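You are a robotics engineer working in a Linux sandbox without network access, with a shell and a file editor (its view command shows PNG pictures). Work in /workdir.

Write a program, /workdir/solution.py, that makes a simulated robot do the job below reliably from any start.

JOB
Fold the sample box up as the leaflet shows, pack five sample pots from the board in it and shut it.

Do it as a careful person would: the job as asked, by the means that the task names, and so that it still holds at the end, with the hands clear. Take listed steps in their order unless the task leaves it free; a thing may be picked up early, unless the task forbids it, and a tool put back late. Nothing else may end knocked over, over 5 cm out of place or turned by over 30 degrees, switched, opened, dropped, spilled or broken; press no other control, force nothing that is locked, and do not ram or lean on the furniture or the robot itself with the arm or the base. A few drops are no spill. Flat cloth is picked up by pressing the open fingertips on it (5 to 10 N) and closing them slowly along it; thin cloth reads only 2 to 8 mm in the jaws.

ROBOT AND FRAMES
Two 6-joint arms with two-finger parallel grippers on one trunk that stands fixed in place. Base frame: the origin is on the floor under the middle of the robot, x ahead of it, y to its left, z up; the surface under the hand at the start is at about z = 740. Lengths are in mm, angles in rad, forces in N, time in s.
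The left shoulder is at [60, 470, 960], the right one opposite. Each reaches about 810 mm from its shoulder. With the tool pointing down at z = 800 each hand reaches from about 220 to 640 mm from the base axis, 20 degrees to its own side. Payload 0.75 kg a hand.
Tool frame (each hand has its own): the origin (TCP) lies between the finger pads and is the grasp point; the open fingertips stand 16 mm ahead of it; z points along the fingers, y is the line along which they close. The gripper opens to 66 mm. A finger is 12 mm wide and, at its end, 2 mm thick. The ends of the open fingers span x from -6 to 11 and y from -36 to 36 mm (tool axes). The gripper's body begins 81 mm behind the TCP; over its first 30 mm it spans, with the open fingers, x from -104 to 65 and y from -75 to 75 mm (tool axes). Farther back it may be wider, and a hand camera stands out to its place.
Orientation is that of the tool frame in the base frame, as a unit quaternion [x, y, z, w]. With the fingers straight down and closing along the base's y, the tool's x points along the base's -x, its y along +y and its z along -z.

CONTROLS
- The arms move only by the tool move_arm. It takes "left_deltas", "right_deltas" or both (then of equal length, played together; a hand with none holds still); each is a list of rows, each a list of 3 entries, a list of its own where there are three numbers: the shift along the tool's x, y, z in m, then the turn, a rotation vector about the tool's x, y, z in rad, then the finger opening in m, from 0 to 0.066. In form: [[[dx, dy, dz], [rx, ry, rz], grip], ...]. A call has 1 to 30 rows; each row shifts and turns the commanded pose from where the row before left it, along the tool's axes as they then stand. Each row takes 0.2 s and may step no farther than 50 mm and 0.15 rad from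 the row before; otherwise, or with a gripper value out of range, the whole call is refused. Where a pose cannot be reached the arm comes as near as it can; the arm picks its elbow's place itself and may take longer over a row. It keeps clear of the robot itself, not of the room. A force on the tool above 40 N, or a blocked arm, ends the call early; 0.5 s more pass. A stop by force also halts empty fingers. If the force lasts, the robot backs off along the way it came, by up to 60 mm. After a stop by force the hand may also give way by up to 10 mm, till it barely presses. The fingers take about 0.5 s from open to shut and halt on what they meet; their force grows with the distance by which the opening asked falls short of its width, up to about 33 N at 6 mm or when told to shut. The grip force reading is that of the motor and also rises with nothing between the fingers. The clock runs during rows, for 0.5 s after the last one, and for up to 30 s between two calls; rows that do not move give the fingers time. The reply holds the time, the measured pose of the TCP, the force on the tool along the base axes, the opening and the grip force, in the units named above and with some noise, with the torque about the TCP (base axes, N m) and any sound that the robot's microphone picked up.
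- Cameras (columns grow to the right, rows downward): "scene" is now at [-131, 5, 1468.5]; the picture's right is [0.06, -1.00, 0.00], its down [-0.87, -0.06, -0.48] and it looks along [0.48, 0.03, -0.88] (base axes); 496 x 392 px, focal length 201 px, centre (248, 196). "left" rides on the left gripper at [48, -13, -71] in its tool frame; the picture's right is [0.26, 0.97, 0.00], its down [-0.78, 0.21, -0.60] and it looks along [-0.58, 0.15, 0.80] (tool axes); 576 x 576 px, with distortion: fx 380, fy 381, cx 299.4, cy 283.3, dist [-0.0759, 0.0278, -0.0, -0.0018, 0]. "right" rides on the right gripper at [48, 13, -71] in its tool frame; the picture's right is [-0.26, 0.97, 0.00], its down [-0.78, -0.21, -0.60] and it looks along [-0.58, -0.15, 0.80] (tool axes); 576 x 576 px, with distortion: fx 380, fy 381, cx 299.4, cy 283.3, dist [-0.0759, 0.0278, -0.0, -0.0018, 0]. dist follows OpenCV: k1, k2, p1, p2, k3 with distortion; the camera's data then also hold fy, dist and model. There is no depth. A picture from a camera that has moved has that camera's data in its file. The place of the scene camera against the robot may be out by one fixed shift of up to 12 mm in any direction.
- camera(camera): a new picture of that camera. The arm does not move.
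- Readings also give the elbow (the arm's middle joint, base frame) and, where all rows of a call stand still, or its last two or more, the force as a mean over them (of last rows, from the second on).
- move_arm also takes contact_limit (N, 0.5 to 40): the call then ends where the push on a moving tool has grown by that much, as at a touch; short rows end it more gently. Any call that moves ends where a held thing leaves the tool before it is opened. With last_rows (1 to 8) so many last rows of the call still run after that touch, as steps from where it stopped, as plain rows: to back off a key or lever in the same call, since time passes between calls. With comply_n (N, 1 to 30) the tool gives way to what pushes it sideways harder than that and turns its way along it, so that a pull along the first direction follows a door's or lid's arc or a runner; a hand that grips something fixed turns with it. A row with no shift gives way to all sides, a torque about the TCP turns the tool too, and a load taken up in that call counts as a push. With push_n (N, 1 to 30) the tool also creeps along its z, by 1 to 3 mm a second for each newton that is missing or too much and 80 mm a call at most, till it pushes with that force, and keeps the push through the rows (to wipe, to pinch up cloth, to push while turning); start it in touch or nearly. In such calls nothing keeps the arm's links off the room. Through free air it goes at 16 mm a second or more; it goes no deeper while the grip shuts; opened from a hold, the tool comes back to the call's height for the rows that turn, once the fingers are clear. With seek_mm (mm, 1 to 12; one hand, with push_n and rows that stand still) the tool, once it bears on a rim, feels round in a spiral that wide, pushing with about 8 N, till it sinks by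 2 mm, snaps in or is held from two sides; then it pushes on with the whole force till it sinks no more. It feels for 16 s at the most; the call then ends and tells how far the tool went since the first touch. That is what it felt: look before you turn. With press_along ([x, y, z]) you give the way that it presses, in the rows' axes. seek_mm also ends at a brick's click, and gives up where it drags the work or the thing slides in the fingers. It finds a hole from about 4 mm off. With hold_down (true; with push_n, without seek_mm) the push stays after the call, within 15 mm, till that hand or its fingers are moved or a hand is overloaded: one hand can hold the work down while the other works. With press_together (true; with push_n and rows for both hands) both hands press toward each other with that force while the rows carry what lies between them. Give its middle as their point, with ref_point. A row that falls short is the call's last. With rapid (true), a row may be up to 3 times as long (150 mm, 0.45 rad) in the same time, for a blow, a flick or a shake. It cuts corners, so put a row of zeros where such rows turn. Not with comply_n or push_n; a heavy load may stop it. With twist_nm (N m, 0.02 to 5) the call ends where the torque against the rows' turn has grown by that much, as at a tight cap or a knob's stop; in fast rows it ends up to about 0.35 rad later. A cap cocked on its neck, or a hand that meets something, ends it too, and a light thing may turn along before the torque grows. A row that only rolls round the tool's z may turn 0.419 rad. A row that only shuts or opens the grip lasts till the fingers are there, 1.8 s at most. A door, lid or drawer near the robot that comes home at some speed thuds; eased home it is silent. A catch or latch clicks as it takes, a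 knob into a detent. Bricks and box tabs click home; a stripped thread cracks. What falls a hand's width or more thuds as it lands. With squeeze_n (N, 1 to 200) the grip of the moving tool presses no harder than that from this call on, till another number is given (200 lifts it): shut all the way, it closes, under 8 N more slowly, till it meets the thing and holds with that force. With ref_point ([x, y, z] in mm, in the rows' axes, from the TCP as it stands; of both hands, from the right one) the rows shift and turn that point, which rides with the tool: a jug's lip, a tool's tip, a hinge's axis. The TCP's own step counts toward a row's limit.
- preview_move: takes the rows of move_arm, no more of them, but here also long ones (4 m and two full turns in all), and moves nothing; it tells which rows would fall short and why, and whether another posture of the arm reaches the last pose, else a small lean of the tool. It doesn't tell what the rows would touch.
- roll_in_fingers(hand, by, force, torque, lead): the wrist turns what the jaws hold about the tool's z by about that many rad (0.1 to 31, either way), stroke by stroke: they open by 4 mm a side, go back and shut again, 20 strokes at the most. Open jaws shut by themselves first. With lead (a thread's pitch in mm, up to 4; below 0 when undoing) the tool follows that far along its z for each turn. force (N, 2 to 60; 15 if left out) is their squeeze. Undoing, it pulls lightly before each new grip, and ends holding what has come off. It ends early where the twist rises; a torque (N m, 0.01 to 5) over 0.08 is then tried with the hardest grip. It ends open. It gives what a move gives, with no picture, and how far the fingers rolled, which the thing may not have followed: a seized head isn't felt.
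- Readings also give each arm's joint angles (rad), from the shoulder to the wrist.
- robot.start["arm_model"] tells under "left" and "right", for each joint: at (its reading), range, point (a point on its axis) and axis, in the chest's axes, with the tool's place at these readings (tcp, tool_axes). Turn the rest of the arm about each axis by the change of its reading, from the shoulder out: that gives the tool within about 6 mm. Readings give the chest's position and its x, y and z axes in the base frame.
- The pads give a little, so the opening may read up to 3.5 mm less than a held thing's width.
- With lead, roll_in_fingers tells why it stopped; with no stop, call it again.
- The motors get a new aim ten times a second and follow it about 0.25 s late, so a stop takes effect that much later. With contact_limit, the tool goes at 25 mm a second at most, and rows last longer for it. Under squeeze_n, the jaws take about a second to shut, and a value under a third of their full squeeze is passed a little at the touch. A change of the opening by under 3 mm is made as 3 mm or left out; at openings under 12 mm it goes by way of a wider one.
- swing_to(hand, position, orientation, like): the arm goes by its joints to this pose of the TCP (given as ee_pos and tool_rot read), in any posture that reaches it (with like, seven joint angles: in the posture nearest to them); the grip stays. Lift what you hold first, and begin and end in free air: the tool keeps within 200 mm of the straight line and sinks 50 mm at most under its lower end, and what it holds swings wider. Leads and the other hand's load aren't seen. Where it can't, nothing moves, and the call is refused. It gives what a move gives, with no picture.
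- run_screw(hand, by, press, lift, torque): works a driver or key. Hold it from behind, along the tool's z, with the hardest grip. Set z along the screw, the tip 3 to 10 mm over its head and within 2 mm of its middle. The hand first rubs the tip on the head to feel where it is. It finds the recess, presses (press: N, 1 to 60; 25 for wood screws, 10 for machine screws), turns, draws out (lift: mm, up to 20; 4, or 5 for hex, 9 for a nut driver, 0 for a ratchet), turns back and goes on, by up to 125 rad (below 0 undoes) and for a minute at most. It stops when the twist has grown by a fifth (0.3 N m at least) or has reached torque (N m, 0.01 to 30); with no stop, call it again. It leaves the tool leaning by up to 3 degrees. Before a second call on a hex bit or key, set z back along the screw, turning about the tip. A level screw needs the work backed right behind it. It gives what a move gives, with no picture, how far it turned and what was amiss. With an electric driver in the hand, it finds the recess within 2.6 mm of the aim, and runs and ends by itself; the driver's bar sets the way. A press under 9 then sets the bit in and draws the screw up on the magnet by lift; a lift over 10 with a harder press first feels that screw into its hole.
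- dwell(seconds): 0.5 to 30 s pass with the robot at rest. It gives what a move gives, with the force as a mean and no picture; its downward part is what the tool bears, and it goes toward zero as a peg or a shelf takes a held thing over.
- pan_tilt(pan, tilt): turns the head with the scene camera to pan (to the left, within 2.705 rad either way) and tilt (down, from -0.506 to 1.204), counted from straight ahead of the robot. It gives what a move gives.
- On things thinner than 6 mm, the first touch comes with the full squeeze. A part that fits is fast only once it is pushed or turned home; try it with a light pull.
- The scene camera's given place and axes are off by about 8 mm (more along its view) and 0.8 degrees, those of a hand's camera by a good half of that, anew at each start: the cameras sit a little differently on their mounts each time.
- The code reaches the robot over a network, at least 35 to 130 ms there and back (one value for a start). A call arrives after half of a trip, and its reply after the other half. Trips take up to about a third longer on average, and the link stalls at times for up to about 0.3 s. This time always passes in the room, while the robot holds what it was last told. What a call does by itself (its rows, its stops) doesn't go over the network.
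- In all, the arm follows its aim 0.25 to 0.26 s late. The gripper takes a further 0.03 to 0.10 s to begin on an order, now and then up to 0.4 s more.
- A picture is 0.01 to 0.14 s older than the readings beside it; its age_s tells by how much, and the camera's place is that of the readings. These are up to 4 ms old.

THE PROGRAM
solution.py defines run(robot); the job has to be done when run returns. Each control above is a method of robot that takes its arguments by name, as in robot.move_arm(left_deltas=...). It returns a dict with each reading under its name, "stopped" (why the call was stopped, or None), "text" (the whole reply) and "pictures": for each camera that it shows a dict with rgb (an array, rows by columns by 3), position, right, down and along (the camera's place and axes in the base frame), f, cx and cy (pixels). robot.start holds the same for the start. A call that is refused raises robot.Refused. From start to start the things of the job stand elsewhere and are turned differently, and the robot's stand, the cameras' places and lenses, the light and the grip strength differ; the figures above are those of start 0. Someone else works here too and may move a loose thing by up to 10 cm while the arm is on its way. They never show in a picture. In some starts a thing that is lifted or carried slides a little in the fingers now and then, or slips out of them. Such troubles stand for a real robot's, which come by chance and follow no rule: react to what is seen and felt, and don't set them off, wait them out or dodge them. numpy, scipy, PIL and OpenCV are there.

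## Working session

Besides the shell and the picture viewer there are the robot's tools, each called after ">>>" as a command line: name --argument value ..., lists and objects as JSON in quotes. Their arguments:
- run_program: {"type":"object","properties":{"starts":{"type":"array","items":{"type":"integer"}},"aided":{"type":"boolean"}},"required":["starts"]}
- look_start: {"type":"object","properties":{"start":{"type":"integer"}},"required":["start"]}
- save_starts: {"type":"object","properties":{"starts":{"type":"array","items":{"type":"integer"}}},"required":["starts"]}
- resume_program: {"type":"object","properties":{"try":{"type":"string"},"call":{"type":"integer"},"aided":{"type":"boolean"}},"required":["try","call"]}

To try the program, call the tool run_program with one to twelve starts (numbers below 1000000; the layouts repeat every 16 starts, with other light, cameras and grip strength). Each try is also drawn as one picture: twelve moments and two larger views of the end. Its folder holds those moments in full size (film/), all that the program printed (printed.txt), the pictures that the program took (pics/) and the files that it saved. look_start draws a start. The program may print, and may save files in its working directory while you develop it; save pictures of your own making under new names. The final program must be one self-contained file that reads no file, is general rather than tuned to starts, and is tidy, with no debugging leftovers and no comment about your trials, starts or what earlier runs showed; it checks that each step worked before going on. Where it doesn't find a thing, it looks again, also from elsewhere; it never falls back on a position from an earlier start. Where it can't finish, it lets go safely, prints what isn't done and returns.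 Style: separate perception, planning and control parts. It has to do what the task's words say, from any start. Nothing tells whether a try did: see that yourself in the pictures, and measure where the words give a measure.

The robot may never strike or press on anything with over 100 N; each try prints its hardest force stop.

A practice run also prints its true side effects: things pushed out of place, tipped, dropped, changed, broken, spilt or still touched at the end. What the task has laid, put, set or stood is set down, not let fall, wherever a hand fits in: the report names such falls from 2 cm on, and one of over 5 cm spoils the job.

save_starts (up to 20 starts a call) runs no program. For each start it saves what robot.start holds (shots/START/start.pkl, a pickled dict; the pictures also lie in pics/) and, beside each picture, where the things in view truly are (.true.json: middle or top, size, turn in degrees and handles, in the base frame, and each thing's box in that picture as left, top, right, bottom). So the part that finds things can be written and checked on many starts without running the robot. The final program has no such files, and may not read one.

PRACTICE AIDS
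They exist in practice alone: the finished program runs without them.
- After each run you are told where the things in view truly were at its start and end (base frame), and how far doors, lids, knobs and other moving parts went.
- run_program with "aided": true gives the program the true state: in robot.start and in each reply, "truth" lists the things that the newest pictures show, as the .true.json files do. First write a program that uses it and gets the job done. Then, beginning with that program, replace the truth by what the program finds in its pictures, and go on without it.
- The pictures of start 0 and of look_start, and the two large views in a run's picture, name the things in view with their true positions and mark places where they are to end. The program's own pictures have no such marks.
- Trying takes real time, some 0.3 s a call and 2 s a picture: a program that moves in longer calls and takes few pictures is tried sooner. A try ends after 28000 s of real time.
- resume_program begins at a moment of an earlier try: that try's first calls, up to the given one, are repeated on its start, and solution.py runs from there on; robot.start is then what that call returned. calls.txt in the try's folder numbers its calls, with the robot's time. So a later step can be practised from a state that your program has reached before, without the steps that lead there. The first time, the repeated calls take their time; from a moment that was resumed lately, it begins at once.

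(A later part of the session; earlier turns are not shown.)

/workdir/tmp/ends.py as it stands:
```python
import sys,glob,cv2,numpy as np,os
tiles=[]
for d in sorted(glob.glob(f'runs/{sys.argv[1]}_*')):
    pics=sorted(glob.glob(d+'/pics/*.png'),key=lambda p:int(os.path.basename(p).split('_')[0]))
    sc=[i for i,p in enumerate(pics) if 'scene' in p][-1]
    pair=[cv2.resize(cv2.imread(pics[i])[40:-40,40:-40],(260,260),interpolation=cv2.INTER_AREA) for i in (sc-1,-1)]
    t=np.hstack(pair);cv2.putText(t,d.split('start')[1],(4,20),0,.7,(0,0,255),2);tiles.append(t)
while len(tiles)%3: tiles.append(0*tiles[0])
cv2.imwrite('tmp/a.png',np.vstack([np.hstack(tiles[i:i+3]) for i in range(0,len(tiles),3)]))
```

>>> run_program --starts '[215,216,217,218,219,220,221,222,223,224,225,226]'

```text
start 215: the program ran to its end; ended at 1906 s after 812 calls; force stops 1, the hardest at 44 N; side effects: none; picture: runs/142_start215/film.png
truly, at the start (base frame, mm): sample box middle [404.0, 277.0, 741.0], turned -96.0 degrees; sample pot middle [378.0, 3.0, 761.0], turned -148.0 degrees; sample box inside top [405.0, 277.0, 743.0], turned -96.0 degrees; sample pot middle [453.0, -127.0, 761.0], turned -97.0 degrees; sample pot middle [453.0, -37.0, 761.0], turned -114.0 degrees; sample pot middle [528.0, -77.0, 761.0], turned -80.0 degrees; sample pot middle [378.0, -87.0, 761.0], turned -131.0 degrees; board middle [434.0, -72.0, 744.0], turned -118.0 degrees; sample box front wall middle [305.0, 288.0, 741.0], turned to -0.0 degrees (shut 90.0, open 0.0); sample box right side middle [389.0, 151.0, 741.0], turned to 0.0 degrees (shut 90.0, open 0.0); sample box right front ear middle [290.0, 163.0, 741.0], turned to -0.0 degrees (shut 90.0, open 0.0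); sample box wall top middle [278.0, 291.0, 741.0], turned to -0.0 degrees (shut 90.0, open 0.0); sample box inner wall middle [250.0, 294.0, 741.0], turned to -0.0 degrees (shut 90.0, open 0.0); sample box back wall middle [502.0, 266.0, 741.0], turned to -0.0 degrees (shut 90.0, open 0.0); sample box right back ear middle [487.0, 141.0, 741.0], turned to 0.0 degrees (shut 90.0, open 0.0); sample box left side middle [418.0, 402.0, 741.0], turned to 0.0 degrees (shut 90.0, open 0.0)
truly, at the end (base frame, mm): sample box middle [334.0, 175.0, 741.0], turned -1.0 degrees; sample pot middle [383.0, 199.0, 755.0], turned 61.0 degrees; sample box inside top [334.0, 177.0, 743.0], turned -1.0 degrees; sample pot middle [279.0, 201.0, 755.0], turned 35.0 degrees; sample pot middle [331.0, 176.0, 755.0], turned -65.0 degrees; sample pot middle [383.0, 146.0, 755.0], turned -23.0 degrees; sample pot middle [279.0, 147.0, 755.0], turned -163.0 degrees; sample box lid flap middle [337.0, 408.0, 850.0], turned to 58.1 degrees (shut 90.0, open 0.0); sample box left lid wing middle [242.0, 346.0, 806.0], turned to 100.3 degrees (shut 90.0, open 0.0); work light head middle [302.0, -700.0, 1293.0], turned to 35.0 degrees (shut -45.0, open 45.0); sample box lid middle [336.0, 354.0, 789.0], turned to 27.5 degrees (shut 90.0, open 0.0); sample box right lid wing middle [430.0, 345.0, 806.0], turned to 100.2 degrees (shut 90.0, open 0.0); sample box left back ear middle [261.0, 248.0, 766.0], turned to 88.1 degrees (shut 90.0, open 0.0)
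truly, parts that move: sample box front wall turns from 90 (shut) to 0 (open) degrees: -0 at the start, -0.2 to 90.8 on the way, 89.4 at the end; sample box right side turns from 90 (shut) to 0 (open) degrees: 0 at the start, 0 to 142.7 on the way, 89.7 at the end; sample box right front ear turns from 90 (shut) to 0 (open) degrees: -0 at the start, -13.9 to 140 on the way, 89.6 at the end; sample box wall top turns from 90 (shut) to 0 (open) degrees: -0 at the start, -0 to 99.8 on the way, 83.5 at the end; sample box inner wall turns from 90 (shut) to 0 (open) degrees: -0 at the start, -0.5 to 108.9 on the way, 95.6 at the end; sample box back wall turns from 90 (shut) to 0 (open) degrees: -0 at the start, -0.8 to 90.6 on the way, 8.5 at the end; sample box right back ear turns from 90 (shut) to 0 (open) degrees: 0 at the start, -14.1 to 143.9 on the way, 84.9 at the end; sample box left side turns from 90 (shut) to 0 (open) degrees: 0 at the start, 0 to 144.1 on the way, 89.5 at the end

start 216: the program ran to its end; ended at 1834 s after 741 calls; force stops 0; side effects: none; picture: runs/142_start216/film.png
truly, at the start (base frame, mm): sample box middle [294.0, 197.0, 741.0], turned -63.0 degrees; sample pot middle [339.0, -145.0, 761.0], turned -89.0 degrees; sample box inside top [296.0, 197.0, 743.0], turned -63.0 degrees; sample pot middle [490.0, -148.0, 761.0], turned -38.0 degrees; sample pot middle [417.0, -192.0, 761.0], turned -72.0 degrees; sample pot middle [412.0, -101.0, 761.0], turned -55.0 degrees; sample pot middle [485.0, -57.0, 761.0], turned -21.0 degrees; sample box right side middle [351.0, 84.0, 741.0], turned to 0.0 degrees (shut 90.0, open 0.0); sample box right front ear middle [261.0, 39.0, 741.0], turned to -0.0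 degrees (shut 90.0, open 0.0); sample box right back ear middle [439.0, 128.0, 741.0], turned to 0.0 degrees (shut 90.0, open 0.0); sample box front wall middle [206.0, 153.0, 741.0], turned to -0.0 degrees (shut 90.0, open 0.0); sample box back wall middle [383.0, 241.0, 741.0], turned to -0.0 degrees (shut 90.0, open 0.0); board middle [433.0, -136.0, 744.0], turned -59.0 degrees; sample box right lid wing middle [521.0, 181.0, 741.0], turned to 0.0 degrees (shut 90.0, open 0.0); sample box lid middle [466.0, 283.0, 741.0], turned to -0.0 degrees (shut 90.0, open 0.0); sample box left side middle [238.0, 310.0, 741.0], turned to 0.0 degrees (shut 90.0, open 0.0)
truly, at the end (base frame, mm): sample box middle [403.0, 94.0, 741.0], turned 1.0 degrees
truly, parts that move: sample box right side turns from 90 (shut) to 0 (open) degrees: 0 at the start, 0 to 142.2 on the way, 89.6 at the end; sample box right front ear turns from 90 (shut) to 0 (open) degrees: -0 at the start, -12.7 to 145.7 on the way, 89.6 at the end; sample box right back ear turns from 90 (shut) to 0 (open) degrees: 0 at the start, -12.9 to 150.5 on the way, 89.4 at the end; sample box front wall turns from 90 (shut) to 0 (open) degrees: -0 at the start, -0.1 to 91 on the way, 89.4 at the end; sample box back wall turns from 90 (shut) to 0 (open) degrees: -0 at the start, -0.6 to 90.6 on the way, 87.2 at the end; sample box right lid wing turns from 90 (shut) to 0 (open) degrees: 0 at the start, 0 to 171.2 on the way, 101.1 at the end; sample box lid turns from 90 (shut) to 0 (open) degrees: -0 at the start, -0.5 to 90.7 on the way, 89.7 at the end; sample box left side turns from 90 (shut) to 0 (open) degrees: 0 at the start, 0 to 146.2 on the way, 89.2 at the end

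start 217: the program ran to its end; ended at 1790 s after 757 calls; force stops 0; side effects: none; picture: runs/142_start217/film.png
truly, at the start (base frame, mm): sample box middle [344.0, 172.0, 741.0], turned -68.0 degrees; sample pot middle [455.0, -207.0, 761.0], turned -122.0 degrees; sample box inside top [346.0, 172.0, 743.0], turned -68.0 degrees; sample pot middle [426.0, -127.0, 761.0], turned -156.0 degrees; sample pot middle [397.0, -47.0, 761.0], turned 170.0 degrees; sample pot middle [336.0, -115.0, 761.0], turned -173.0 degrees; sample pot middle [365.0, -194.0, 761.0], turned -139.0 degrees; board middle [388.0, -141.0, 744.0], turned -160.0 degrees; sample box front wall middle [253.0, 135.0, 741.0], turned to -0.0 degrees (shut 90.0, open 0.0); sample box wall top middle [227.0, 125.0, 741.0], turned to -0.0 degrees (shut 90.0, open 0.0); sample box right side middle [391.0, 55.0, 741.0], turned to 0.0 degrees (shut 90.0, open 0.0); sample box inner wall middle [201.0, 115.0, 741.0], turned to -0.0 degrees (shut 90.0, open 0.0); sample box right front ear middle [298.0, 18.0, 741.0], turned to -0.0 degrees (shut 90.0, open 0.0); sample box back wall middle [436.0, 208.0, 741.0], turned to -0.0 degrees (shut 90.0, open 0.0); sample box left side middle [298.0, 289.0, 741.0], turned to 0.0 degrees (shut 90.0, open 0.0); sample box left front ear middle [205.0, 252.0, 741.0], turned to -0.0 degrees (shut 90.0, open 0.0)
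truly, at the end (base frame, mm): sample box inside top [347.0, 157.0, 743.0], turned -33.0 degrees
truly, parts that move: sample box front wall turns from 90 (shut) to 0 (open) degrees: -0 at the start, -0.1 to 90.8 on the way, 89.4 at the end; sample box wall top turns from 90 (shut) to 0 (open) degrees: -0 at the start, -0 to 102.4 on the way, 83.5 at the end; sample box right side turns from 90 (shut) to 0 (open) degrees: 0 at the start, 0 to 143.5 on the way, 89.3 at the end; sample box inner wall turns from 90 (shut) to 0 (open) degrees: -0 at the start, -2.2 to 108.9 on the way, 95.6 at the end; sample box right front ear turns from 90 (shut) to 0 (open) degrees: -0 at the start, -16.1 to 131.8 on the way, 89.6 at the end; sample box back wall turns from 90 (shut) to 0 (open) degrees: -0 at the start, -0.4 to 90.6 on the way, 87.5 at the end; sample box left side turns from 90 (shut) to 0 (open) degrees: 0 at the start, 0 to 147.4 on the way, 89.3 at the end; sample box left front ear turns from 90 (shut) to 0 (open) degrees: -0 at the start, -26.3 to 145.3 on the way, 89.6 at the end

start 218: the program ran to its end; ended at 1665 s after 703 calls; force stops 0; side effects: none; picture: runs/142_start218/film.png
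truly, at the start (base frame, mm): sample box middle [326.0, 103.0, 741.0], turned -29.0 degrees; sample pot middle [381.0, -243.0, 761.0], turned -70.0 degrees; sample box inside top [327.0, 104.0, 743.0], turned -29.0 degrees; sample pot middle [444.0, -106.0, 761.0], turned -19.0 degrees; sample pot middle [373.0, -152.0, 761.0], turned -53.0 degrees; sample pot middle [302.0, -199.0, 761.0], turned -87.0 degrees; sample pot middle [452.0, -196.0, 761.0], turned -36.0 degrees; board middle [395.0, -186.0, 744.0], turned -57.0 degrees; sample box right front ear middle [387.0, -46.0, 741.0], turned to -0.0 degrees (shut 90.0, open 0.0); sample box front wall middle [277.0, 16.0, 741.0], turned to -0.0 degrees (shut 90.0, open 0.0); sample box inner wall middle [250.0, -32.0, 741.0], turned to -0.0 degrees (shut 90.0, open 0.0); sample box wall top middle [264.0, -8.0, 741.0], turned to -0.0 degrees (shut 90.0, open 0.0); sample box left side middle [216.0, 164.0, 741.0], turned to 0.0 degrees (shut 90.0, open 0.0); sample box left front ear middle [167.0, 77.0, 741.0], turned to -0.0 degrees (shut 90.0, open 0.0); sample box back wall middle [374.0, 189.0, 741.0], turned to -0.0 degrees (shut 90.0, open 0.0); sample box right side middle [436.0, 41.0, 741.0], turned to 0.0 degrees (shut 90.0, open 0.0)
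truly, at the end (base frame, mm): board middle [395.0, -186.0, 744.0], turned -57.0 degrees
truly, parts that move: sample box right front ear turns from 90 (shut) to 0 (open) degrees: -0 at the start, -8.1 to 143.2 on the way, 89.6 at the end; sample box front wall turns from 90 (shut) to 0 (open) degrees: -0 at the start, -0.4 to 91.5 on the way, 89.4 at the end; sample box inner wall turns from 90 (shut) to 0 (open) degrees: -0 at the start, -0.1 to 109.3 on the way, 94.1 at the end; sample box wall top turns from 90 (shut) to 0 (open) degrees: -0 at the start, -0 to 104.4 on the way, 85 at the end; sample box left side turns from 90 (shut) to 0 (open) degrees: 0 at the start, 0 to 142.8 on the way, 89.2 at the end; sample box left front ear turns from 90 (shut) to 0 (open) degrees: -0 at the start, -14 to 140.8 on the way, 89.6 at the end; sample box back wall turns from 90 (shut) to 0 (open) degrees: -0 at the start, -0.4 to 90.5 on the way, 89.1 at the end; sample box right side turns from 90 (shut) to 0 (open) degrees: 0 at the start, 0 to 138.4 on the way, 89.9 at the end

start 219: the program ran to its end; ended at 1702 s after 719 calls; force stops 0; side effects: none; picture: runs/142_start219/film.png
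truly, at the start (base frame, mm): sample box middle [327.0, 128.0, 741.0], turned -80.0 degrees; sample pot middle [309.0, -106.0, 761.0], turned 85.0 degrees; sample box inside top [329.0, 129.0, 743.0], turned -80.0 degrees; sample pot middle [311.0, -197.0, 761.0], turned 68.0 degrees; sample pot middle [235.0, -159.0, 761.0], turned 102.0 degrees; sample pot middle [387.0, -235.0, 761.0], turned 34.0 degrees; sample pot middle [385.0, -144.0, 761.0], turned 51.0 degrees; board middle [329.0, -161.0, 744.0], turned 64.0 degrees; sample box front wall middle [230.0, 111.0, 741.0], turned to -0.0 degrees (shut 90.0, open 0.0); sample box wall top middle [202.0, 106.0, 741.0], turned to -0.0 degrees (shut 90.0, open 0.0); sample box right front ear middle [251.0, -13.0, 741.0], turned to -0.0 degrees (shut 90.0, open 0.0); sample box inner wall middle [175.0, 101.0, 741.0], turned to -0.0 degrees (shut 90.0, open 0.0); sample box right side middle [349.0, 4.0, 741.0], turned to 0.0 degrees (shut 90.0, open 0.0); sample box back wall middle [424.0, 146.0, 741.0], turned to -0.0 degrees (shut 90.0, open 0.0); sample box left front ear middle [206.0, 235.0, 741.0], turned to -0.0 degrees (shut 90.0, open 0.0); sample box right back ear middle [446.0, 22.0, 741.0], turned to 0.0 degrees (shut 90.0, open 0.0)
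truly, at the end (base frame, mm): sample box inside top [374.0, 82.0, 743.0], turned 2.0 degrees; box leaflet middle [562.0, 531.0, 873.0], turned -85.0 degrees; board middle [329.0, -162.0, 744.0], turned 63.0 degrees
truly, parts that move: sample box front wall turns from 90 (shut) to 0 (open) degrees: -0 at the start, -0.1 to 90.8 on the way, 89.4 at the end; sample box wall top turns from 90 (shut) to 0 (open) degrees: -0 at the start, -0 to 98 on the way, 83.1 at the end; sample box right front ear turns from 90 (shut) to 0 (open) degrees: -0 at the start, -16.7 to 138.9 on the way, 89.6 at the end; sample box inner wall turns from 90 (shut) to 0 (open) degrees: -0 at the start, -1.1 to 109.8 on the way, 96 at the end; sample box right side turns from 90 (shut) to 0 (open) degrees: 0 at the start, 0 to 143.7 on the way, 89.6 at the end; sample box back wall turns from 90 (shut) to 0 (open) degrees: -0 at the start, -0.9 to 90.6 on the way, 87.5 at the end; sample box left front ear turns from 90 (shut) to 0 (open) degrees: -0 at the start, -26.7 to 143.4 on the way, 89.6 at the end; sample box right back ear turns from 90 (shut) to 0 (open) degrees: 0 at the start, -17 to 153.4 on the way, 89.4 at the end

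start 220: the program ran to its end; ended at 1588 s after 653 calls; force stops 0; side effects: none; picture: runs/142_start220/film.png
truly, at the start (base frame, mm): sample box middle [336.0, 203.0, 741.0], turned -102.0 degrees; sample pot middle [415.0, -126.0, 761.0], turned 168.0 degrees; sample box inside top [337.0, 203.0, 743.0], turned -102.0 degrees; sample pot middle [552.0, -64.0, 761.0], turned 117.0 degrees; sample pot middle [462.0, -55.0, 761.0], turned 134.0 degrees; sample pot middle [458.0, -205.0, 761.0], turned -175.0 degrees; sample pot middle [505.0, -135.0, 761.0], turned 151.0 degrees; sample box back wall middle [432.0, 184.0, 741.0], turned to -0.0 degrees (shut 90.0, open 0.0); sample box left side middle [361.0, 327.0, 741.0], turned to 0.0 degrees (shut 90.0, open 0.0); sample box front wall middle [239.0, 223.0, 741.0], turned to -0.0 degrees (shut 90.0, open 0.0); sample box left back ear middle [457.0, 307.0, 741.0], turned to 0.0 degrees (shut 90.0, open 0.0); sample box right side middle [310.0, 80.0, 741.0], turned to 0.0 degrees (shut 90.0, open 0.0); sample box right back ear middle [407.0, 60.0, 741.0], turned to 0.0 degrees (shut 90.0, open 0.0); sample box wall top middle [212.0, 229.0, 741.0], turned to -0.0 degrees (shut 90.0, open 0.0); sample box lid middle [524.0, 165.0, 741.0], turned to -0.0 degrees (shut 90.0, open 0.0); sample box left front ear middle [263.0, 347.0, 741.0], turned to -0.0 degrees (shut 90.0, open 0.0)
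truly, at the end (base frame, mm): sample box middle [324.0, 99.0, 741.0], turned -5.0 degrees
truly, parts that move: sample box back wall turns from 90 (shut) to 0 (open) degrees: -0 at the start, -0.8 to 90.5 on the way, 87.5 at the end; sample box left side turns from 90 (shut) to 0 (open) degrees: 0 at the start, 0 to 145.8 on the way, 89.9 at the end; sample box front wall turns from 90 (shut) to 0 (open) degrees: -0 at the start, -0.2 to 90.8 on the way, 89.4 at the end; sample box left back ear turns from 90 (shut) to 0 (open) degrees: 0 at the start, -22.1 to 144.2 on the way, 89.4 at the end; sample box right side turns from 90 (shut) to 0 (open) degrees: 0 at the start, 0 to 147.5 on the way, 90.2 at the end; sample box right back ear turns from 90 (shut) to 0 (open) degrees: 0 at the start, -26.9 to 150.4 on the way, 89.4 at the end; sample box wall top turns from 90 (shut) to 0 (open) degrees: -0 at the start, -0 to 99 on the way, 83.6 at the end; sample box lid turns from 90 (shut) to 0 (open) degrees: -0 at the start, -0.6 to 93.5 on the way, 93.4 at the end

start 221: the program ran to its end; ended at 1614 s after 687 calls; force stops 1, the hardest at 40 N; side effects: none; picture: runs/142_start221/film.png
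truly, at the start (base frame, mm): sample box middle [304.0, 292.0, 741.0], turned -96.0 degrees; sample pot middle [363.0, -121.0, 761.0], turned 157.0 degrees; sample box inside top [306.0, 292.0, 743.0], turned -96.0 degrees; sample pot middle [325.0, -196.0, 761.0], turned -169.0 degrees; sample pot middle [402.0, -45.0, 761.0], turned 123.0 degrees; sample pot middle [311.0, -46.0, 761.0], turned 140.0 degrees; sample pot middle [273.0, -122.0, 761.0], turned 174.0 degrees; sample box back wall middle [402.0, 282.0, 741.0], turned to -0.0 degrees (shut 90.0, open 0.0); sample box lid middle [495.0, 272.0, 741.0], turned to -0.0 degrees (shut 90.0, open 0.0); sample box left back ear middle [415.0, 407.0, 741.0], turned to 0.0 degrees (shut 90.0, open 0.0); sample box left lid wing middle [510.0, 387.0, 741.0], turned to 0.0 degrees (shut 90.0, open 0.0); sample box lid flap middle [584.0, 263.0, 741.0], turned to 0.0 degrees (shut 90.0, open 0.0); sample box right lid wing middle [486.0, 157.0, 741.0], turned to 0.0 degrees (shut 90.0, open 0.0); sample box left side middle [317.0, 418.0, 741.0], turned to 0.0 degrees (shut 90.0, open 0.0); sample box right back ear middle [388.0, 157.0, 741.0], turned to 0.0 degrees (shut 90.0, open 0.0); sample box right side middle [291.0, 167.0, 741.0], turned to 0.0 degrees (shut 90.0, open 0.0)
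truly, at the end (base frame, mm): sample box middle [339.0, 154.0, 741.0], turned -1.0 degrees; box leaflet middle [557.0, 623.0, 873.0], turned -98.0 degrees
truly, parts that move: sample box back wall turns from 90 (shut) to 0 (open) degrees: -0 at the start, -0.4 to 90.6 on the way, 87.4 at the end; sample box lid turns from 90 (shut) to 0 (open) degrees: -0 at the start, -0.8 to 92 on the way, 91.3 at the end; sample box left back ear turns from 90 (shut) to 0 (open) degrees: 0 at the start, -27 to 148.4 on the way, 89.4 at the end; sample box left lid wing turns from 90 (shut) to 0 (open) degrees: 0 at the start, 0 to 170.8 on the way, 100.7 at the end; sample box lid flap turns from 90 (shut) to 0 (open) degrees: 0 at the start, -4.8 to 114.9 on the way, 88.2 at the end; sample box right lid wing turns from 90 (shut) to 0 (open) degrees: 0 at the start, 0 to 171.9 on the way, 101.8 at the end; sample box left side turns from 90 (shut) to 0 (open) degrees: 0 at the start, 0 to 147.5 on the way, 90.2 at the end; sample box right back ear turns from 90 (shut) to 0 (open) degrees: 0 at the start, -17.2 to 144.4 on the way, 89.4 at the end

start 222: the program ran to its end; ended at 1694 s after 694 calls; force stops 2, the hardest at 41 N; side effects: none; picture: runs/142_start222/film.png
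truly, at the start (base frame, mm): sample box middle [338.0, 290.0, 741.0], turned -123.0 degrees; sample pot middle [368.0, -85.0, 761.0], turned -78.0 degrees; sample box inside top [340.0, 289.0, 743.0], turned -123.0 degrees; sample pot middle [421.0, -158.0, 761.0], turned -61.0 degrees; sample pot middle [452.0, -73.0, 761.0], turned -44.0 degrees; sample pot middle [284.0, -97.0, 761.0], turned -112.0 degrees; sample pot middle [337.0, -170.0, 761.0], turned -95.0 degrees; board middle [374.0, -125.0, 744.0], turned -82.0 degrees; sample box right back ear middle [351.0, 130.0, 741.0], turned to 0.0 degrees (shut 90.0, open 0.0); sample box right side middle [269.0, 184.0, 741.0], turned to 0.0 degrees (shut 90.0, open 0.0); sample box back wall middle [421.0, 235.0, 741.0], turned to -0.0 degrees (shut 90.0, open 0.0); sample box right lid wing middle [437.0, 86.0, 741.0], turned to 0.0 degrees (shut 90.0, open 0.0); sample box lid middle [499.0, 184.0, 741.0], turned to 0.0 degrees (shut 90.0, open 0.0); sample box front wall middle [256.0, 344.0, 741.0], turned to -0.0 degrees (shut 90.0, open 0.0); sample box wall top middle [232.0, 359.0, 741.0], turned to -0.0 degrees (shut 90.0, open 0.0); sample box inner wall middle [210.0, 374.0, 741.0], turned to -0.0 degrees (shut 90.0, open 0.0)
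truly, at the end (base frame, mm): 
truly, parts that move: sample box right back ear turns from 90 (shut) to 0 (open) degrees: 0 at the start, -14 to 146.9 on the way, 89.4 at the end; sample box right side turns from 90 (shut) to 0 (open) degrees: 0 at the start, 0 to 142.7 on the way, 89.4 at the end; sample box back wall turns from 90 (shut) to 0 (open) degrees: -0 at the start, -0.5 to 90.5 on the way, 87.4 at the end; sample box right lid wing turns from 90 (shut) to 0 (open) degrees: 0 at the start, 0 to 172 on the way, 102 at the end; sample box lid turns from 90 (shut) to 0 (open) degrees: 0 at the start, -0.8 to 91.7 on the way, 91.1 at the end; sample box front wall turns from 90 (shut) to 0 (open) degrees: -0 at the start, -0.1 to 90.7 on the way, 89.4 at the end; sample box wall top turns from 90 (shut) to 0 (open) degrees: -0 at the start, -0 to 99.8 on the way, 83.5 at the end; sample box inner wall turns from 90 (shut) to 0 (open) degrees: -0 at the start, -0.1 to 109 on the way, 95.6 at the end

start 223: the program ran to its end; ended at 1778 s after 753 calls; force stops 0; side effects: none; picture: runs/142_start223/film.png
truly, at the start (base frame, mm): sample box middle [381.0, 261.0, 741.0], turned -51.0 degrees; sample pot middle [469.0, -88.0, 761.0], turned 134.0 degrees; sample box inside top [382.0, 262.0, 743.0], turned -51.0 degrees; sample pot middle [513.0, -167.0, 761.0], turned 151.0 degrees; sample pot middle [423.0, -159.0, 761.0], turned 168.0 degrees; sample pot middle [467.0, -238.0, 761.0], turned -175.0 degrees; sample pot middle [559.0, -95.0, 761.0], turned 117.0 degrees; sample box right front ear middle [382.0, 100.0, 741.0], turned to -0.0 degrees (shut 90.0, open 0.0); sample box wall top middle [282.0, 181.0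, 741.0], turned to -0.0 degrees (shut 90.0, open 0.0); sample box inner wall middle [261.0, 164.0, 741.0], turned to -0.0 degrees (shut 90.0, open 0.0); sample box front wall middle [304.0, 199.0, 741.0], turned to -0.0 degrees (shut 90.0, open 0.0); sample box right side middle [460.0, 162.0, 741.0], turned to 0.0 degrees (shut 90.0, open 0.0); sample box left front ear middle [224.0, 296.0, 741.0], turned to -0.0 degrees (shut 90.0, open 0.0); sample box right back ear middle [537.0, 224.0, 741.0], turned to 0.0 degrees (shut 90.0, open 0.0); sample box back wall middle [458.0, 322.0, 741.0], turned to -0.0 degrees (shut 90.0, open 0.0); sample box left side middle [302.0, 359.0, 741.0], turned to 0.0 degrees (shut 90.0, open 0.0)
truly, at the end (base frame, mm): sample box middle [389.0, 120.0, 741.0], turned 3.0 degrees
truly, parts that move: sample box right front ear turns from 90 (shut) to 0 (open) degrees: -0 at the start, -17.5 to 139.1 on the way, 89.6 at the end; sample box wall top turns from 90 (shut) to 0 (open) degrees: -0 at the start, -0 to 105.3 on the way, 85.7 at the end; sample box inner wall turns from 90 (shut) to 0 (open) degrees: -0 at the start, -0.2 to 108.7 on the way, 93.4 at the end; sample box front wall turns from 90 (shut) to 0 (open) degrees: -0 at the start, -0.2 to 90.7 on the way, 89.4 at the end; sample box right side turns from 90 (shut) to 0 (open) degrees: 0 at the start, 0 to 144.1 on the way, 89.8 at the end; sample box left front ear turns from 90 (shut) to 0 (open) degrees: -0 at the start, -21.5 to 147.1 on the way, 89.6 at the end; sample box right back ear turns from 90 (shut) to 0 (open) degrees: 0 at the start, -17.8 to 147.2 on the way, 89.4 at the end; sample box back wall turns from 90 (shut) to 0 (open) degrees: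 -0 at the start, -0.8 to 90.6 on the way, 87.3 at the end

start 224: the program ran to its end; ended at 1638 s after 691 calls; force stops 0; side effects: none; picture: runs/142_start224/film.png
truly, at the start (base frame, mm): sample box middle [409.0, 206.0, 741.0], turned -19.0 degrees; sample pot middle [424.0, -297.0, 761.0], turned -157.0 degrees; sample box inside top [409.0, 208.0, 743.0], turned -19.0 degrees; sample pot middle [445.0, -215.0, 761.0], turned 169.0 degrees; sample pot middle [357.0, -236.0, 761.0], turned -174.0 degrees; sample pot middle [467.0, -133.0, 761.0], turned 135.0 degrees; sample pot middle [378.0, -154.0, 761.0], turned 152.0 degrees; board middle [406.0, -205.0, 744.0], turned 165.0 degrees; sample box inner wall middle [360.0, 60.0, 741.0], turned to -0.0 degrees (shut 90.0, open 0.0); sample box wall top middle [369.0, 86.0, 741.0], turned to -0.0 degrees (shut 90.0, open 0.0); sample box left front ear middle [258.0, 151.0, 741.0], turned to -0.0 degrees (shut 90.0, open 0.0); sample box front wall middle [377.0, 112.0, 741.0], turned to -0.0 degrees (shut 90.0, open 0.0); sample box left side middle [289.0, 246.0, 741.0], turned to 0.0 degrees (shut 90.0, open 0.0); sample box right front ear middle [497.0, 71.0, 741.0], turned to -0.0 degrees (shut 90.0, open 0.0); sample box right side middle [529.0, 166.0, 741.0], turned to 0.0 degrees (shut 90.0, open 0.0); sample box left back ear middle [321.0, 339.0, 741.0], turned to 0.0 degrees (shut 90.0, open 0.0)
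truly, at the end (base frame, mm): sample box inside top [332.0, 155.0, 743.0], turned -35.0 degrees; work light switch middle [250.0, -823.0, 1104.0], turned to -10.0 degrees (shut -10.0, open 10.0); board middle [406.0, -205.0, 744.0], turned 165.0 degrees; sample box left back ear middle [310.0, 254.0, 766.0], turned to 89.5 degrees (shut 90.0, open 0.0)
truly, parts that move: sample box inner wall turns from 90 (shut) to 0 (open) degrees: -0 at the start, -2 to 109.3 on the way, 95.8 at the end; sample box wall top turns from 90 (shut) to 0 (open) degrees: -0 at the start, -0 to 102.2 on the way, 83.3 at the end; sample box left front ear turns from 90 (shut) to 0 (open) degrees: -0 at the start, -11.2 to 147.4 on the way, 89.6 at the end; sample box front wall turns from 90 (shut) to 0 (open) degrees: -0 at the start, -0.1 to 91.1 on the way, 89.4 at the end; sample box left side turns from 90 (shut) to 0 (open) degrees: 0 at the start, 0 to 141 on the way, 89.3 at the end; sample box right front ear turns from 90 (shut) to 0 (open) degrees: -0 at the start, -6.8 to 144.8 on the way, 89.6 at the end; sample box right side turns from 90 (shut) to 0 (open) degrees: 0 at the start, 0 to 138.8 on the way, 89.3 at the end; sample box left back ear turns from 90 (shut) to 0 (open) degrees: 0 at the start, -11.4 to 143.9 on the way, 89.5 at the end

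start 225: the program ran to its end; ended at 1845 s after 762 calls; force stops 0; side effects: none; picture: runs/142_start225/film.png
truly, at the start (base frame, mm): sample box middle [315.0, 135.0, 741.0], turned -98.0 degrees; sample pot middle [314.0, -292.0, 761.0], turned -177.0 degrees; sample box inside top [316.0, 135.0, 743.0], turned -98.0 degrees; sample pot middle [412.0, -152.0, 761.0], turned 115.0 degrees; sample pot middle [322.0, -141.0, 761.0], turned 132.0 degrees; sample pot middle [363.0, -222.0, 761.0], turned 149.0 degrees; sample pot middle [273.0, -211.0, 761.0], turned 166.0 degrees; sample box right side middle [297.0, 10.0, 741.0], turned to 0.0 degrees (shut 90.0, open 0.0); sample box right back ear middle [395.0, -3.0, 741.0], turned to 0.0 degrees (shut 90.0, open 0.0); sample box back wall middle [413.0, 122.0, 741.0], turned to -0.0 degrees (shut 90.0, open 0.0); sample box right lid wing middle [492.0, -6.0, 741.0], turned to 0.0 degrees (shut 90.0, open 0.0); sample box front wall middle [217.0, 149.0, 741.0], turned to -0.0 degrees (shut 90.0, open 0.0); sample box lid middle [505.0, 109.0, 741.0], turned to 0.0 degrees (shut 90.0, open 0.0); sample box left side middle [332.0, 260.0, 741.0], turned to 0.0 degrees (shut 90.0, open 0.0); sample box left back ear middle [429.0, 247.0, 741.0], turned to 0.0 degrees (shut 90.0, open 0.0); board middle [330.0, -199.0, 744.0], turned 145.0 degrees
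truly, at the end (base frame, mm): sample box middle [440.0, 78.0, 741.0], turned 2.0 degrees; board middle [340.0, -209.0, 744.0], turned 141.0 degrees
truly, parts that move: sample box right side turns from 90 (shut) to 0 (open) degrees: 0 at the start, 0 to 144.1 on the way, 89.3 at the end; sample box right back ear turns from 90 (shut) to 0 (open) degrees: 0 at the start, -17.8 to 139.7 on the way, 89.4 at the end; sample box back wall turns from 90 (shut) to 0 (open) degrees: -0 at the start, -1 to 90.6 on the way, 87.5 at the end; sample box right lid wing turns from 90 (shut) to 0 (open) degrees: 0 at the start, 0 to 171.4 on the way, 100.7 at the end; sample box front wall turns from 90 (shut) to 0 (open) degrees: -0 at the start, -0.2 to 90.8 on the way, 89.4 at the end; sample box lid turns from 90 (shut) to 0 (open) degrees: 0 at the start, -1.5 to 92.9 on the way, 92.9 at the end; sample box left side turns from 90 (shut) to 0 (open) degrees: 0 at the start, 0 to 146.6 on the way, 89.8 at the end; sample box left back ear turns from 90 (shut) to 0 (open) degrees: 0 at the start, -24.5 to 147.1 on the way, 89.4 at the end

start 226: the program ran to its end; ended at 2068 s after 879 calls; force stops 1, the hardest at 44 N; side effects: none; picture: runs/142_start226/film.png
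truly, at the start (base frame, mm): sample box middle [295.0, 114.0, 741.0], turned -119.0 degrees; sample pot middle [453.0, -335.0, 761.0], turned -144.0 degrees; sample box inside top [297.0, 113.0, 743.0], turned -119.0 degrees; sample pot middle [458.0, -165.0, 761.0], turned 148.0 degrees; sample pot middle [374.0, -290.0, 761.0], turned -161.0 degrees; sample pot middle [455.0, -250.0, 761.0], turned -178.0 degrees; sample pot middle [377.0, -205.0, 761.0], turned 165.0 degrees; sample box back wall middle [381.0, 65.0, 741.0], turned to -0.0 degrees (shut 90.0, open 0.0); sample box right back ear middle [319.0, -44.0, 741.0], turned to 0.0 degrees (shut 90.0, open 0.0); sample box right lid wing middle [408.0, -83.0, 741.0], turned to 0.0 degrees (shut 90.0, open 0.0); board middle [416.0, -249.0, 744.0], turned 178.0 degrees; sample box lid middle [463.0, 19.0, 741.0], turned to 0.0 degrees (shut 90.0, open 0.0); sample box right side middle [233.0, 4.0, 741.0], turned to 0.0 degrees (shut 90.0, open 0.0); sample box left back ear middle [442.0, 175.0, 741.0], turned to 0.0 degrees (shut 90.0, open 0.0); sample box lid flap middle [540.0, -25.0, 741.0], turned to 0.0 degrees (shut 90.0, open 0.0); sample box left lid wing middle [522.0, 118.0, 741.0], turned to 0.0 degrees (shut 90.0, open 0.0)
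truly, at the end (base frame, mm): board middle [416.0, -249.0, 744.0], turned 178.0 degrees; box leaflet middle [566.0, 495.0, 873.0], turned -96.0 degrees
truly, parts that move: sample box back wall turns from 90 (shut) to 0 (open) degrees: -0 at the start, -0.9 to 90.6 on the way, 87.4 at the end; sample box right back ear turns from 90 (shut) to 0 (open) degrees: 0 at the start, -12.6 to 149.8 on the way, 89.4 at the end; sample box right lid wing turns from 90 (shut) to 0 (open) degrees: 0 at the start, 0 to 170.7 on the way, 100.5 at the end; sample box lid turns from 90 (shut) to 0 (open) degrees: 0 at the start, -1.1 to 92.1 on the way, 91.9 at the end; sample box right side turns from 90 (shut) to 0 (open) degrees: 0 at the start, 0 to 142 on the way, 89.2 at the end; sample box left back ear turns from 90 (shut) to 0 (open) degrees: 0 at the start, -18.4 to 149.6 on the way, 89.4 at the end; sample box lid flap turns from 90 (shut) to 0 (open) degrees: 0 at the start, -6.2 to 115 on the way, 87.7 at the end; sample box left lid wing turns from 90 (shut) to 0 (open) degrees: 0 at the start, 0 to 172 on the way, 101.5 at the end
```

```bash
cd /workdir; for d in runs/142_*; do echo $d $(cat $d/printed.txt); done; cat tmp/p5_a.txt | cut -c1-20 | awk '{print $1}' | sort | uniq -c; grep FAIL tmp/p5_a.txt; python tmp/ends.py 142
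```

```text
runs/142_start215
runs/142_start216
runs/142_start217
runs/142_start218
runs/142_start219
runs/142_start220
runs/142_start221
runs/142_start222
runs/142_start223
runs/142_start224
runs/142_start225
runs/142_start226
     77 OK
```

View /workdir/tmp/a.png

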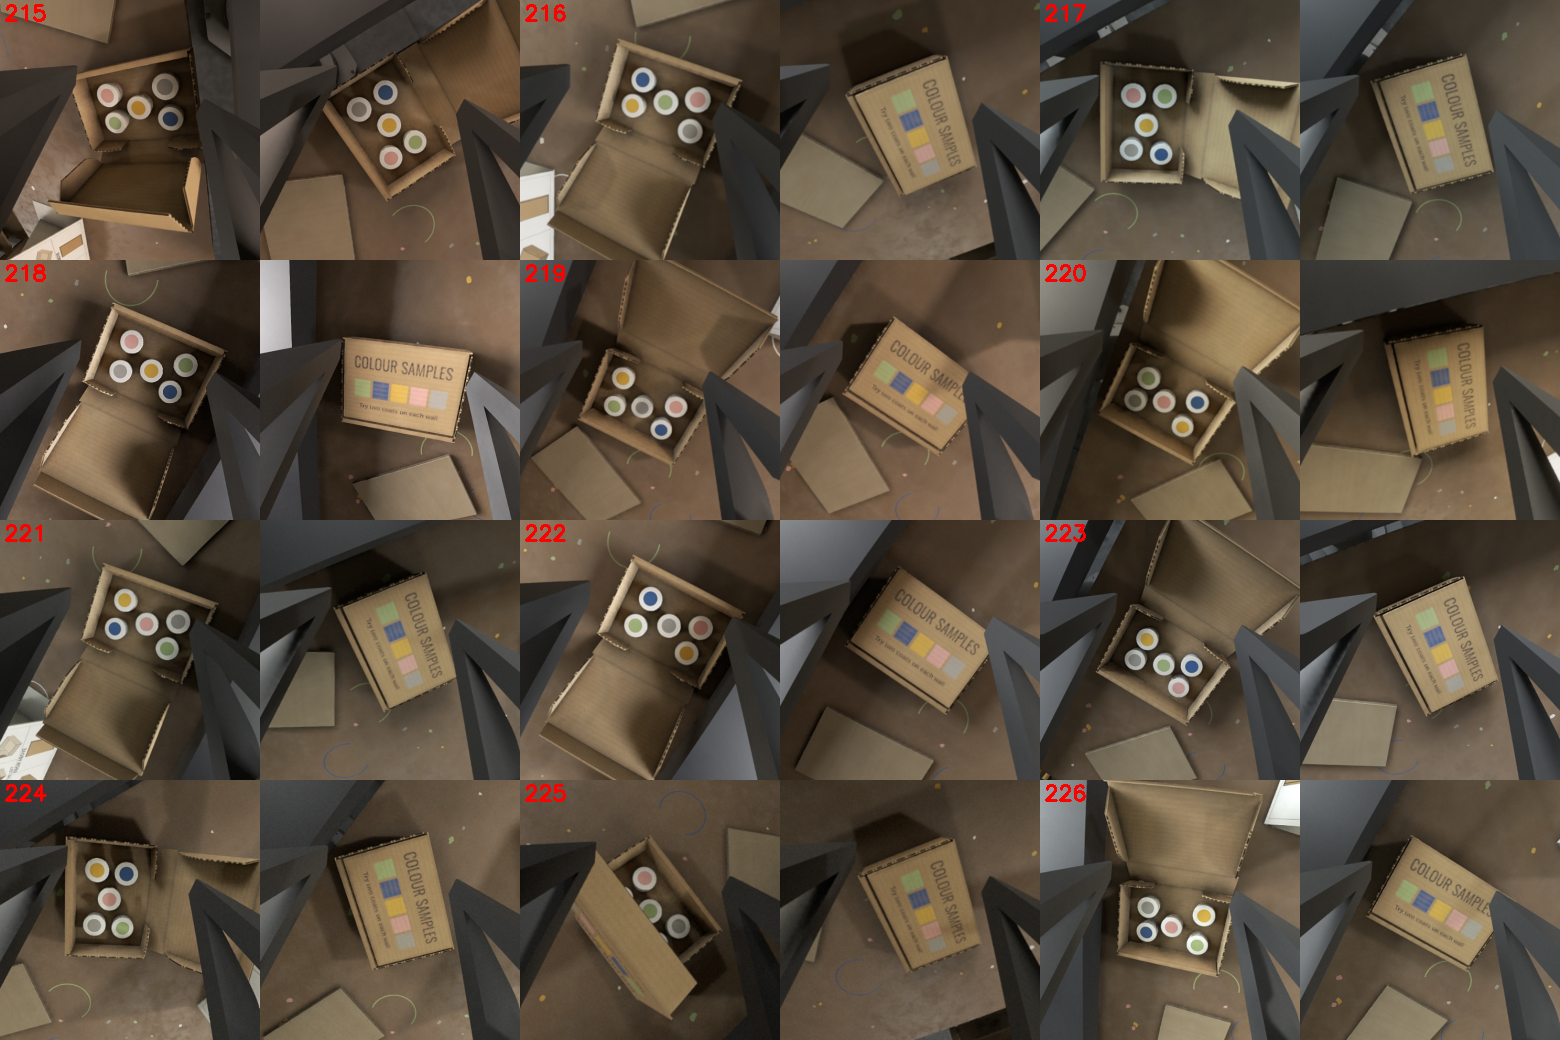

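```bash
cd /workdir && ls runs/142_start215/pics | tail -30; tail -75 runs/142_start215/calls.txt | cut -c1-170
```

```text
794_left.json
794_left.png
799_left.json
799_left.png
802_scene.json
802_scene.png
805_left.json
805_left.png
808_left.json
808_left.png
811_scene.json
811_scene.png
814_left.json
814_left.png
819_left.json
819_left.png
823_left.json
823_left.png
829_left.json
829_left.png
833_left.json
833_left.png
839_left.json
839_left.png
843_left.json
843_left.png
862_left.json
862_left.png
867_left.json
867_left.png
738 1748.2 s swing_to
739 1749.0 s swing_to
740 1750.8 s move_arm
741 1751.8 s dwell
742 1751.8 s camera
743 1758.7 s move_arm
744 1759.7 s dwell
745 1759.8 s camera
746 1765.6 s move_arm
747 1766.6 s dwell
748 1766.7 s camera
749 1770.8 s move_arm
750 1771.9 s dwell
751 1772.0 s camera
752 1777.6 s move_arm
753 1778.7 s dwell
754 1778.7 s camera
755 1785.3 s move_arm
756 1786.3 s dwell
757 1786.4 s camera
758 1787.8 s swing_to
759 1788.5 s swing_to
760 1790.3 s move_arm
761 1791.4 s dwell
762 1791.4 s camera
763 1795.6 s move_arm
764 1796.4 s swing_to
765 1797.4 s dwell
766 1797.5 s camera
767 1801.6 s move_arm
768 1802.3 s swing_to
769 1803.1 s swing_to
770 1806.7 s move_arm
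771 1807.7 s dwell
772 1807.8 s camera
773 1811.9 s move_arm
774 1812.7 s swing_to
775 1813.7 s dwell
776 1813.8 s camera
777 1817.5 s move_arm
778 1818.3 s swing_to
779 1819.0 s swing_to
780 1822.6 s move_arm
781 1823.7 s dwell
782 1823.7 s camera
783 1828.1 s move_arm
784 1828.8 s swing_to
785 1829.9 s dwell
786 1829.9 s camera
787 1836.6 s move_arm
788 1837.3 s swing_to
789 1839.3 s move_arm
790 1845.9 s move_arm
791 1848.5 s move_arm
792 1854.6 s move_arm
793 1858.0 s move_arm
794 1860.1 s move_arm
795 1863.4 s move_arm
796 1870.0 s dwell
797 1872.2 s move_arm
798 1874.1 s move_arm
799 1876.1 s move_arm
800 1882.6 s dwell
801 1888.8 s move_arm
802 1892.2 s move_arm
803 1893.3 s dwell
804 1893.3 s camera
805 1894.8 s swing_to
806 1895.5 s swing_to
807 1896.8 s move_arm
808 1897.9 s dwell
809 1898.0 s camera
810 1901.1 s swing_to
811 1901.8 s swing_to
812 1906.2 s move_arm
```

View /workdir/runs/142_start215/film.png

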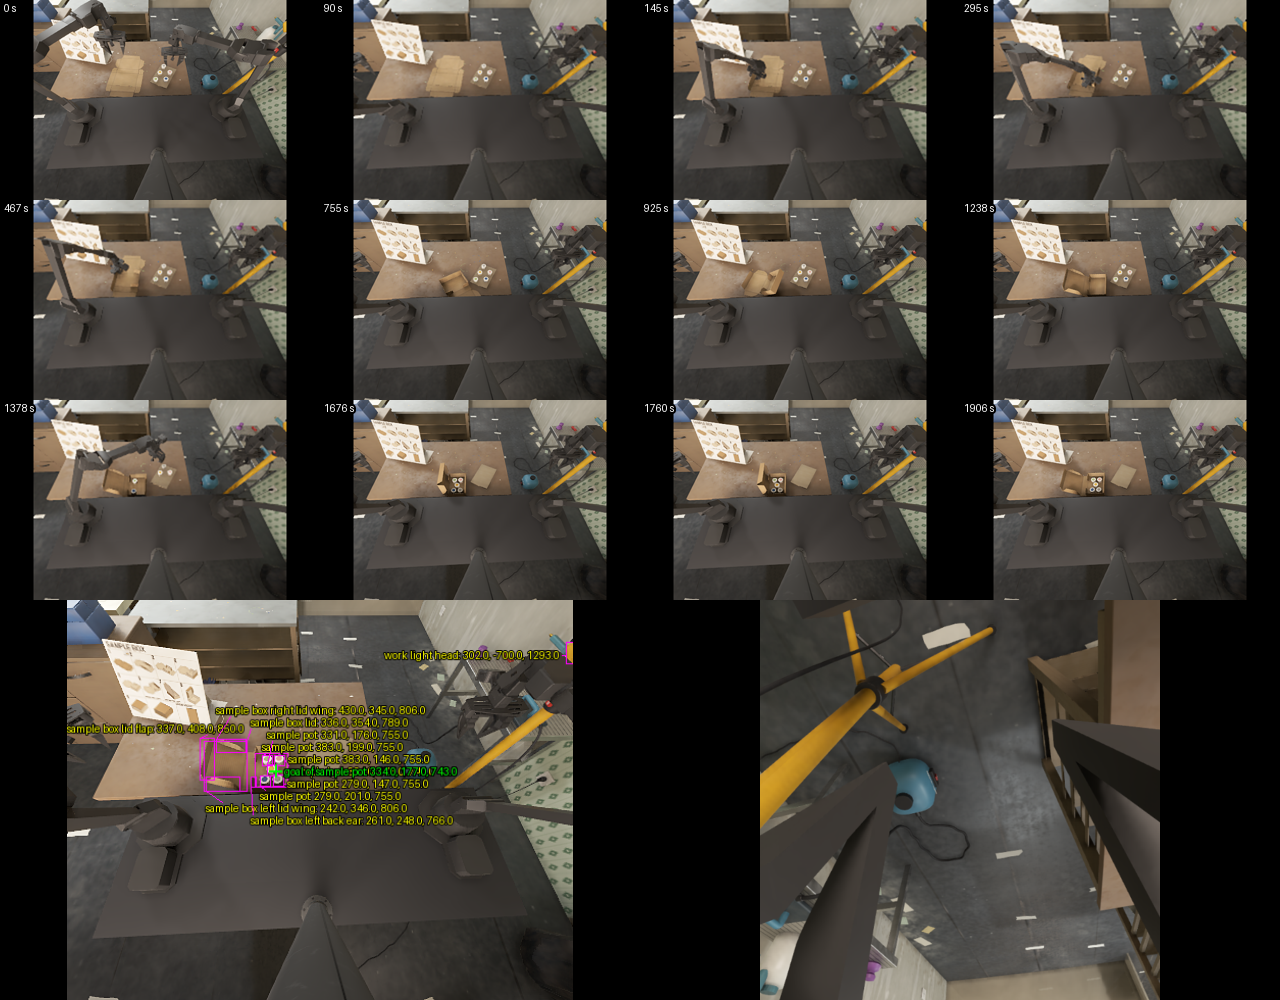

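```bash
cd /workdir && ls runs/142_start215/pics | grep png | tail -32 | tr '\n' ' '; sed -n '660,740p' runs/142_start215/calls.txt | awk '{printf "%s:%s:%s  ", $1,$2,substr($4,1,4)}'; python - <<'E'
import glob,cv2,numpy as np
fs=sorted(glob.glob('runs/142_start215/pics/*.png'))[-24:]
ims=[]
for f in fs:
    im=cv2.resize(cv2.imread(f),(300,300));cv2.putText(im,f.split('/')[-1][:-4],(4,20),0,0.6,(0,0,255),2);ims.append(im)
cv2.imwrite('tmp/a.png',np.vstack([np.hstack(ims[i:i+6]) for i in range(0,24,6)]))
E
```

```text
721_left.png 724_left.png 727_scene.png 732_right.png 736_left.png 751_left.png 754_scene.png 757_left.png 760_left.png 763_left.png 766_scene.png 770_right.png 777_left.png 780_scene.png 783_left.png 787_left.png 790_scene.png 794_left.png 799_left.png 802_scene.png 805_left.png 808_left.png 811_scene.png 814_left.png 819_left.png 823_left.png 829_left.png 833_left.png 839_left.png 843_left.png 862_left.png 867_left.png 660:1554.2:came  661:1557.1:move  662:1559.1:move  663:1560.1:dwel  664:1560.2:came  665:1562.8:move  666:1563.8:dwel  667:1563.9:came  668:1569.6:move  669:1570.7:dwel  670:1570.7:came  671:1578.2:move  672:1580.7:move  673:1581.5:swin  674:1582.5:dwel  675:1582.6:came  676:1585.3:move  677:1586.6:swin  678:1587.6:dwel  679:1587.7:came  680:1590.2:move  681:1596.8:move  682:1600.2:move  683:1606.6:move  684:1610.0:move  685:1612.0:move  686:1615.2:move  687:1616.0:swin  688:1619.0:move  689:1619.7:swin  690:1626.1:move  691:1628.5:move  692:1633.0:move  693:1634.2:dwel  694:1634.2:came  695:1642.5:move  696:1643.5:dwel  697:1643.6:came  698:1651.1:move  699:1652.2:dwel  700:1652.2:came  701:1657.0:move  702:1658.0:dwel  703:1658.0:came  704:1665.3:move  705:1666.3:dwel  706:1666.4:came  707:1674.9:move  708:1676.0:dwel  709:1676.0:came  710:1684.7:move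  711:1685.5:swin  712:1686.5:dwel  713:1686.6:came  714:1688.2:swin  715:1691.1:move  716:1691.9:swin  717:1697.3:move  718:1703.7:move  719:1704.8:dwel  720:1704.8:came  721:1711.6:move  722:1712.6:dwel  723:1712.7:came  724:1718.5:move  725:1719.5:dwel  726:1719.6:came  727:1726.8:move  728:1727.9:move  729:1729.0:dwel  730:1729.0:came  731:1734.8:move  732:1735.8:dwel  733:1735.9:came  734:1744.6:move  735:1745.8:move  736:1746.8:dwel  737:1746.9:came  738:1748.2:swin  739:1749.0:swin  740:1750.8:move  
```

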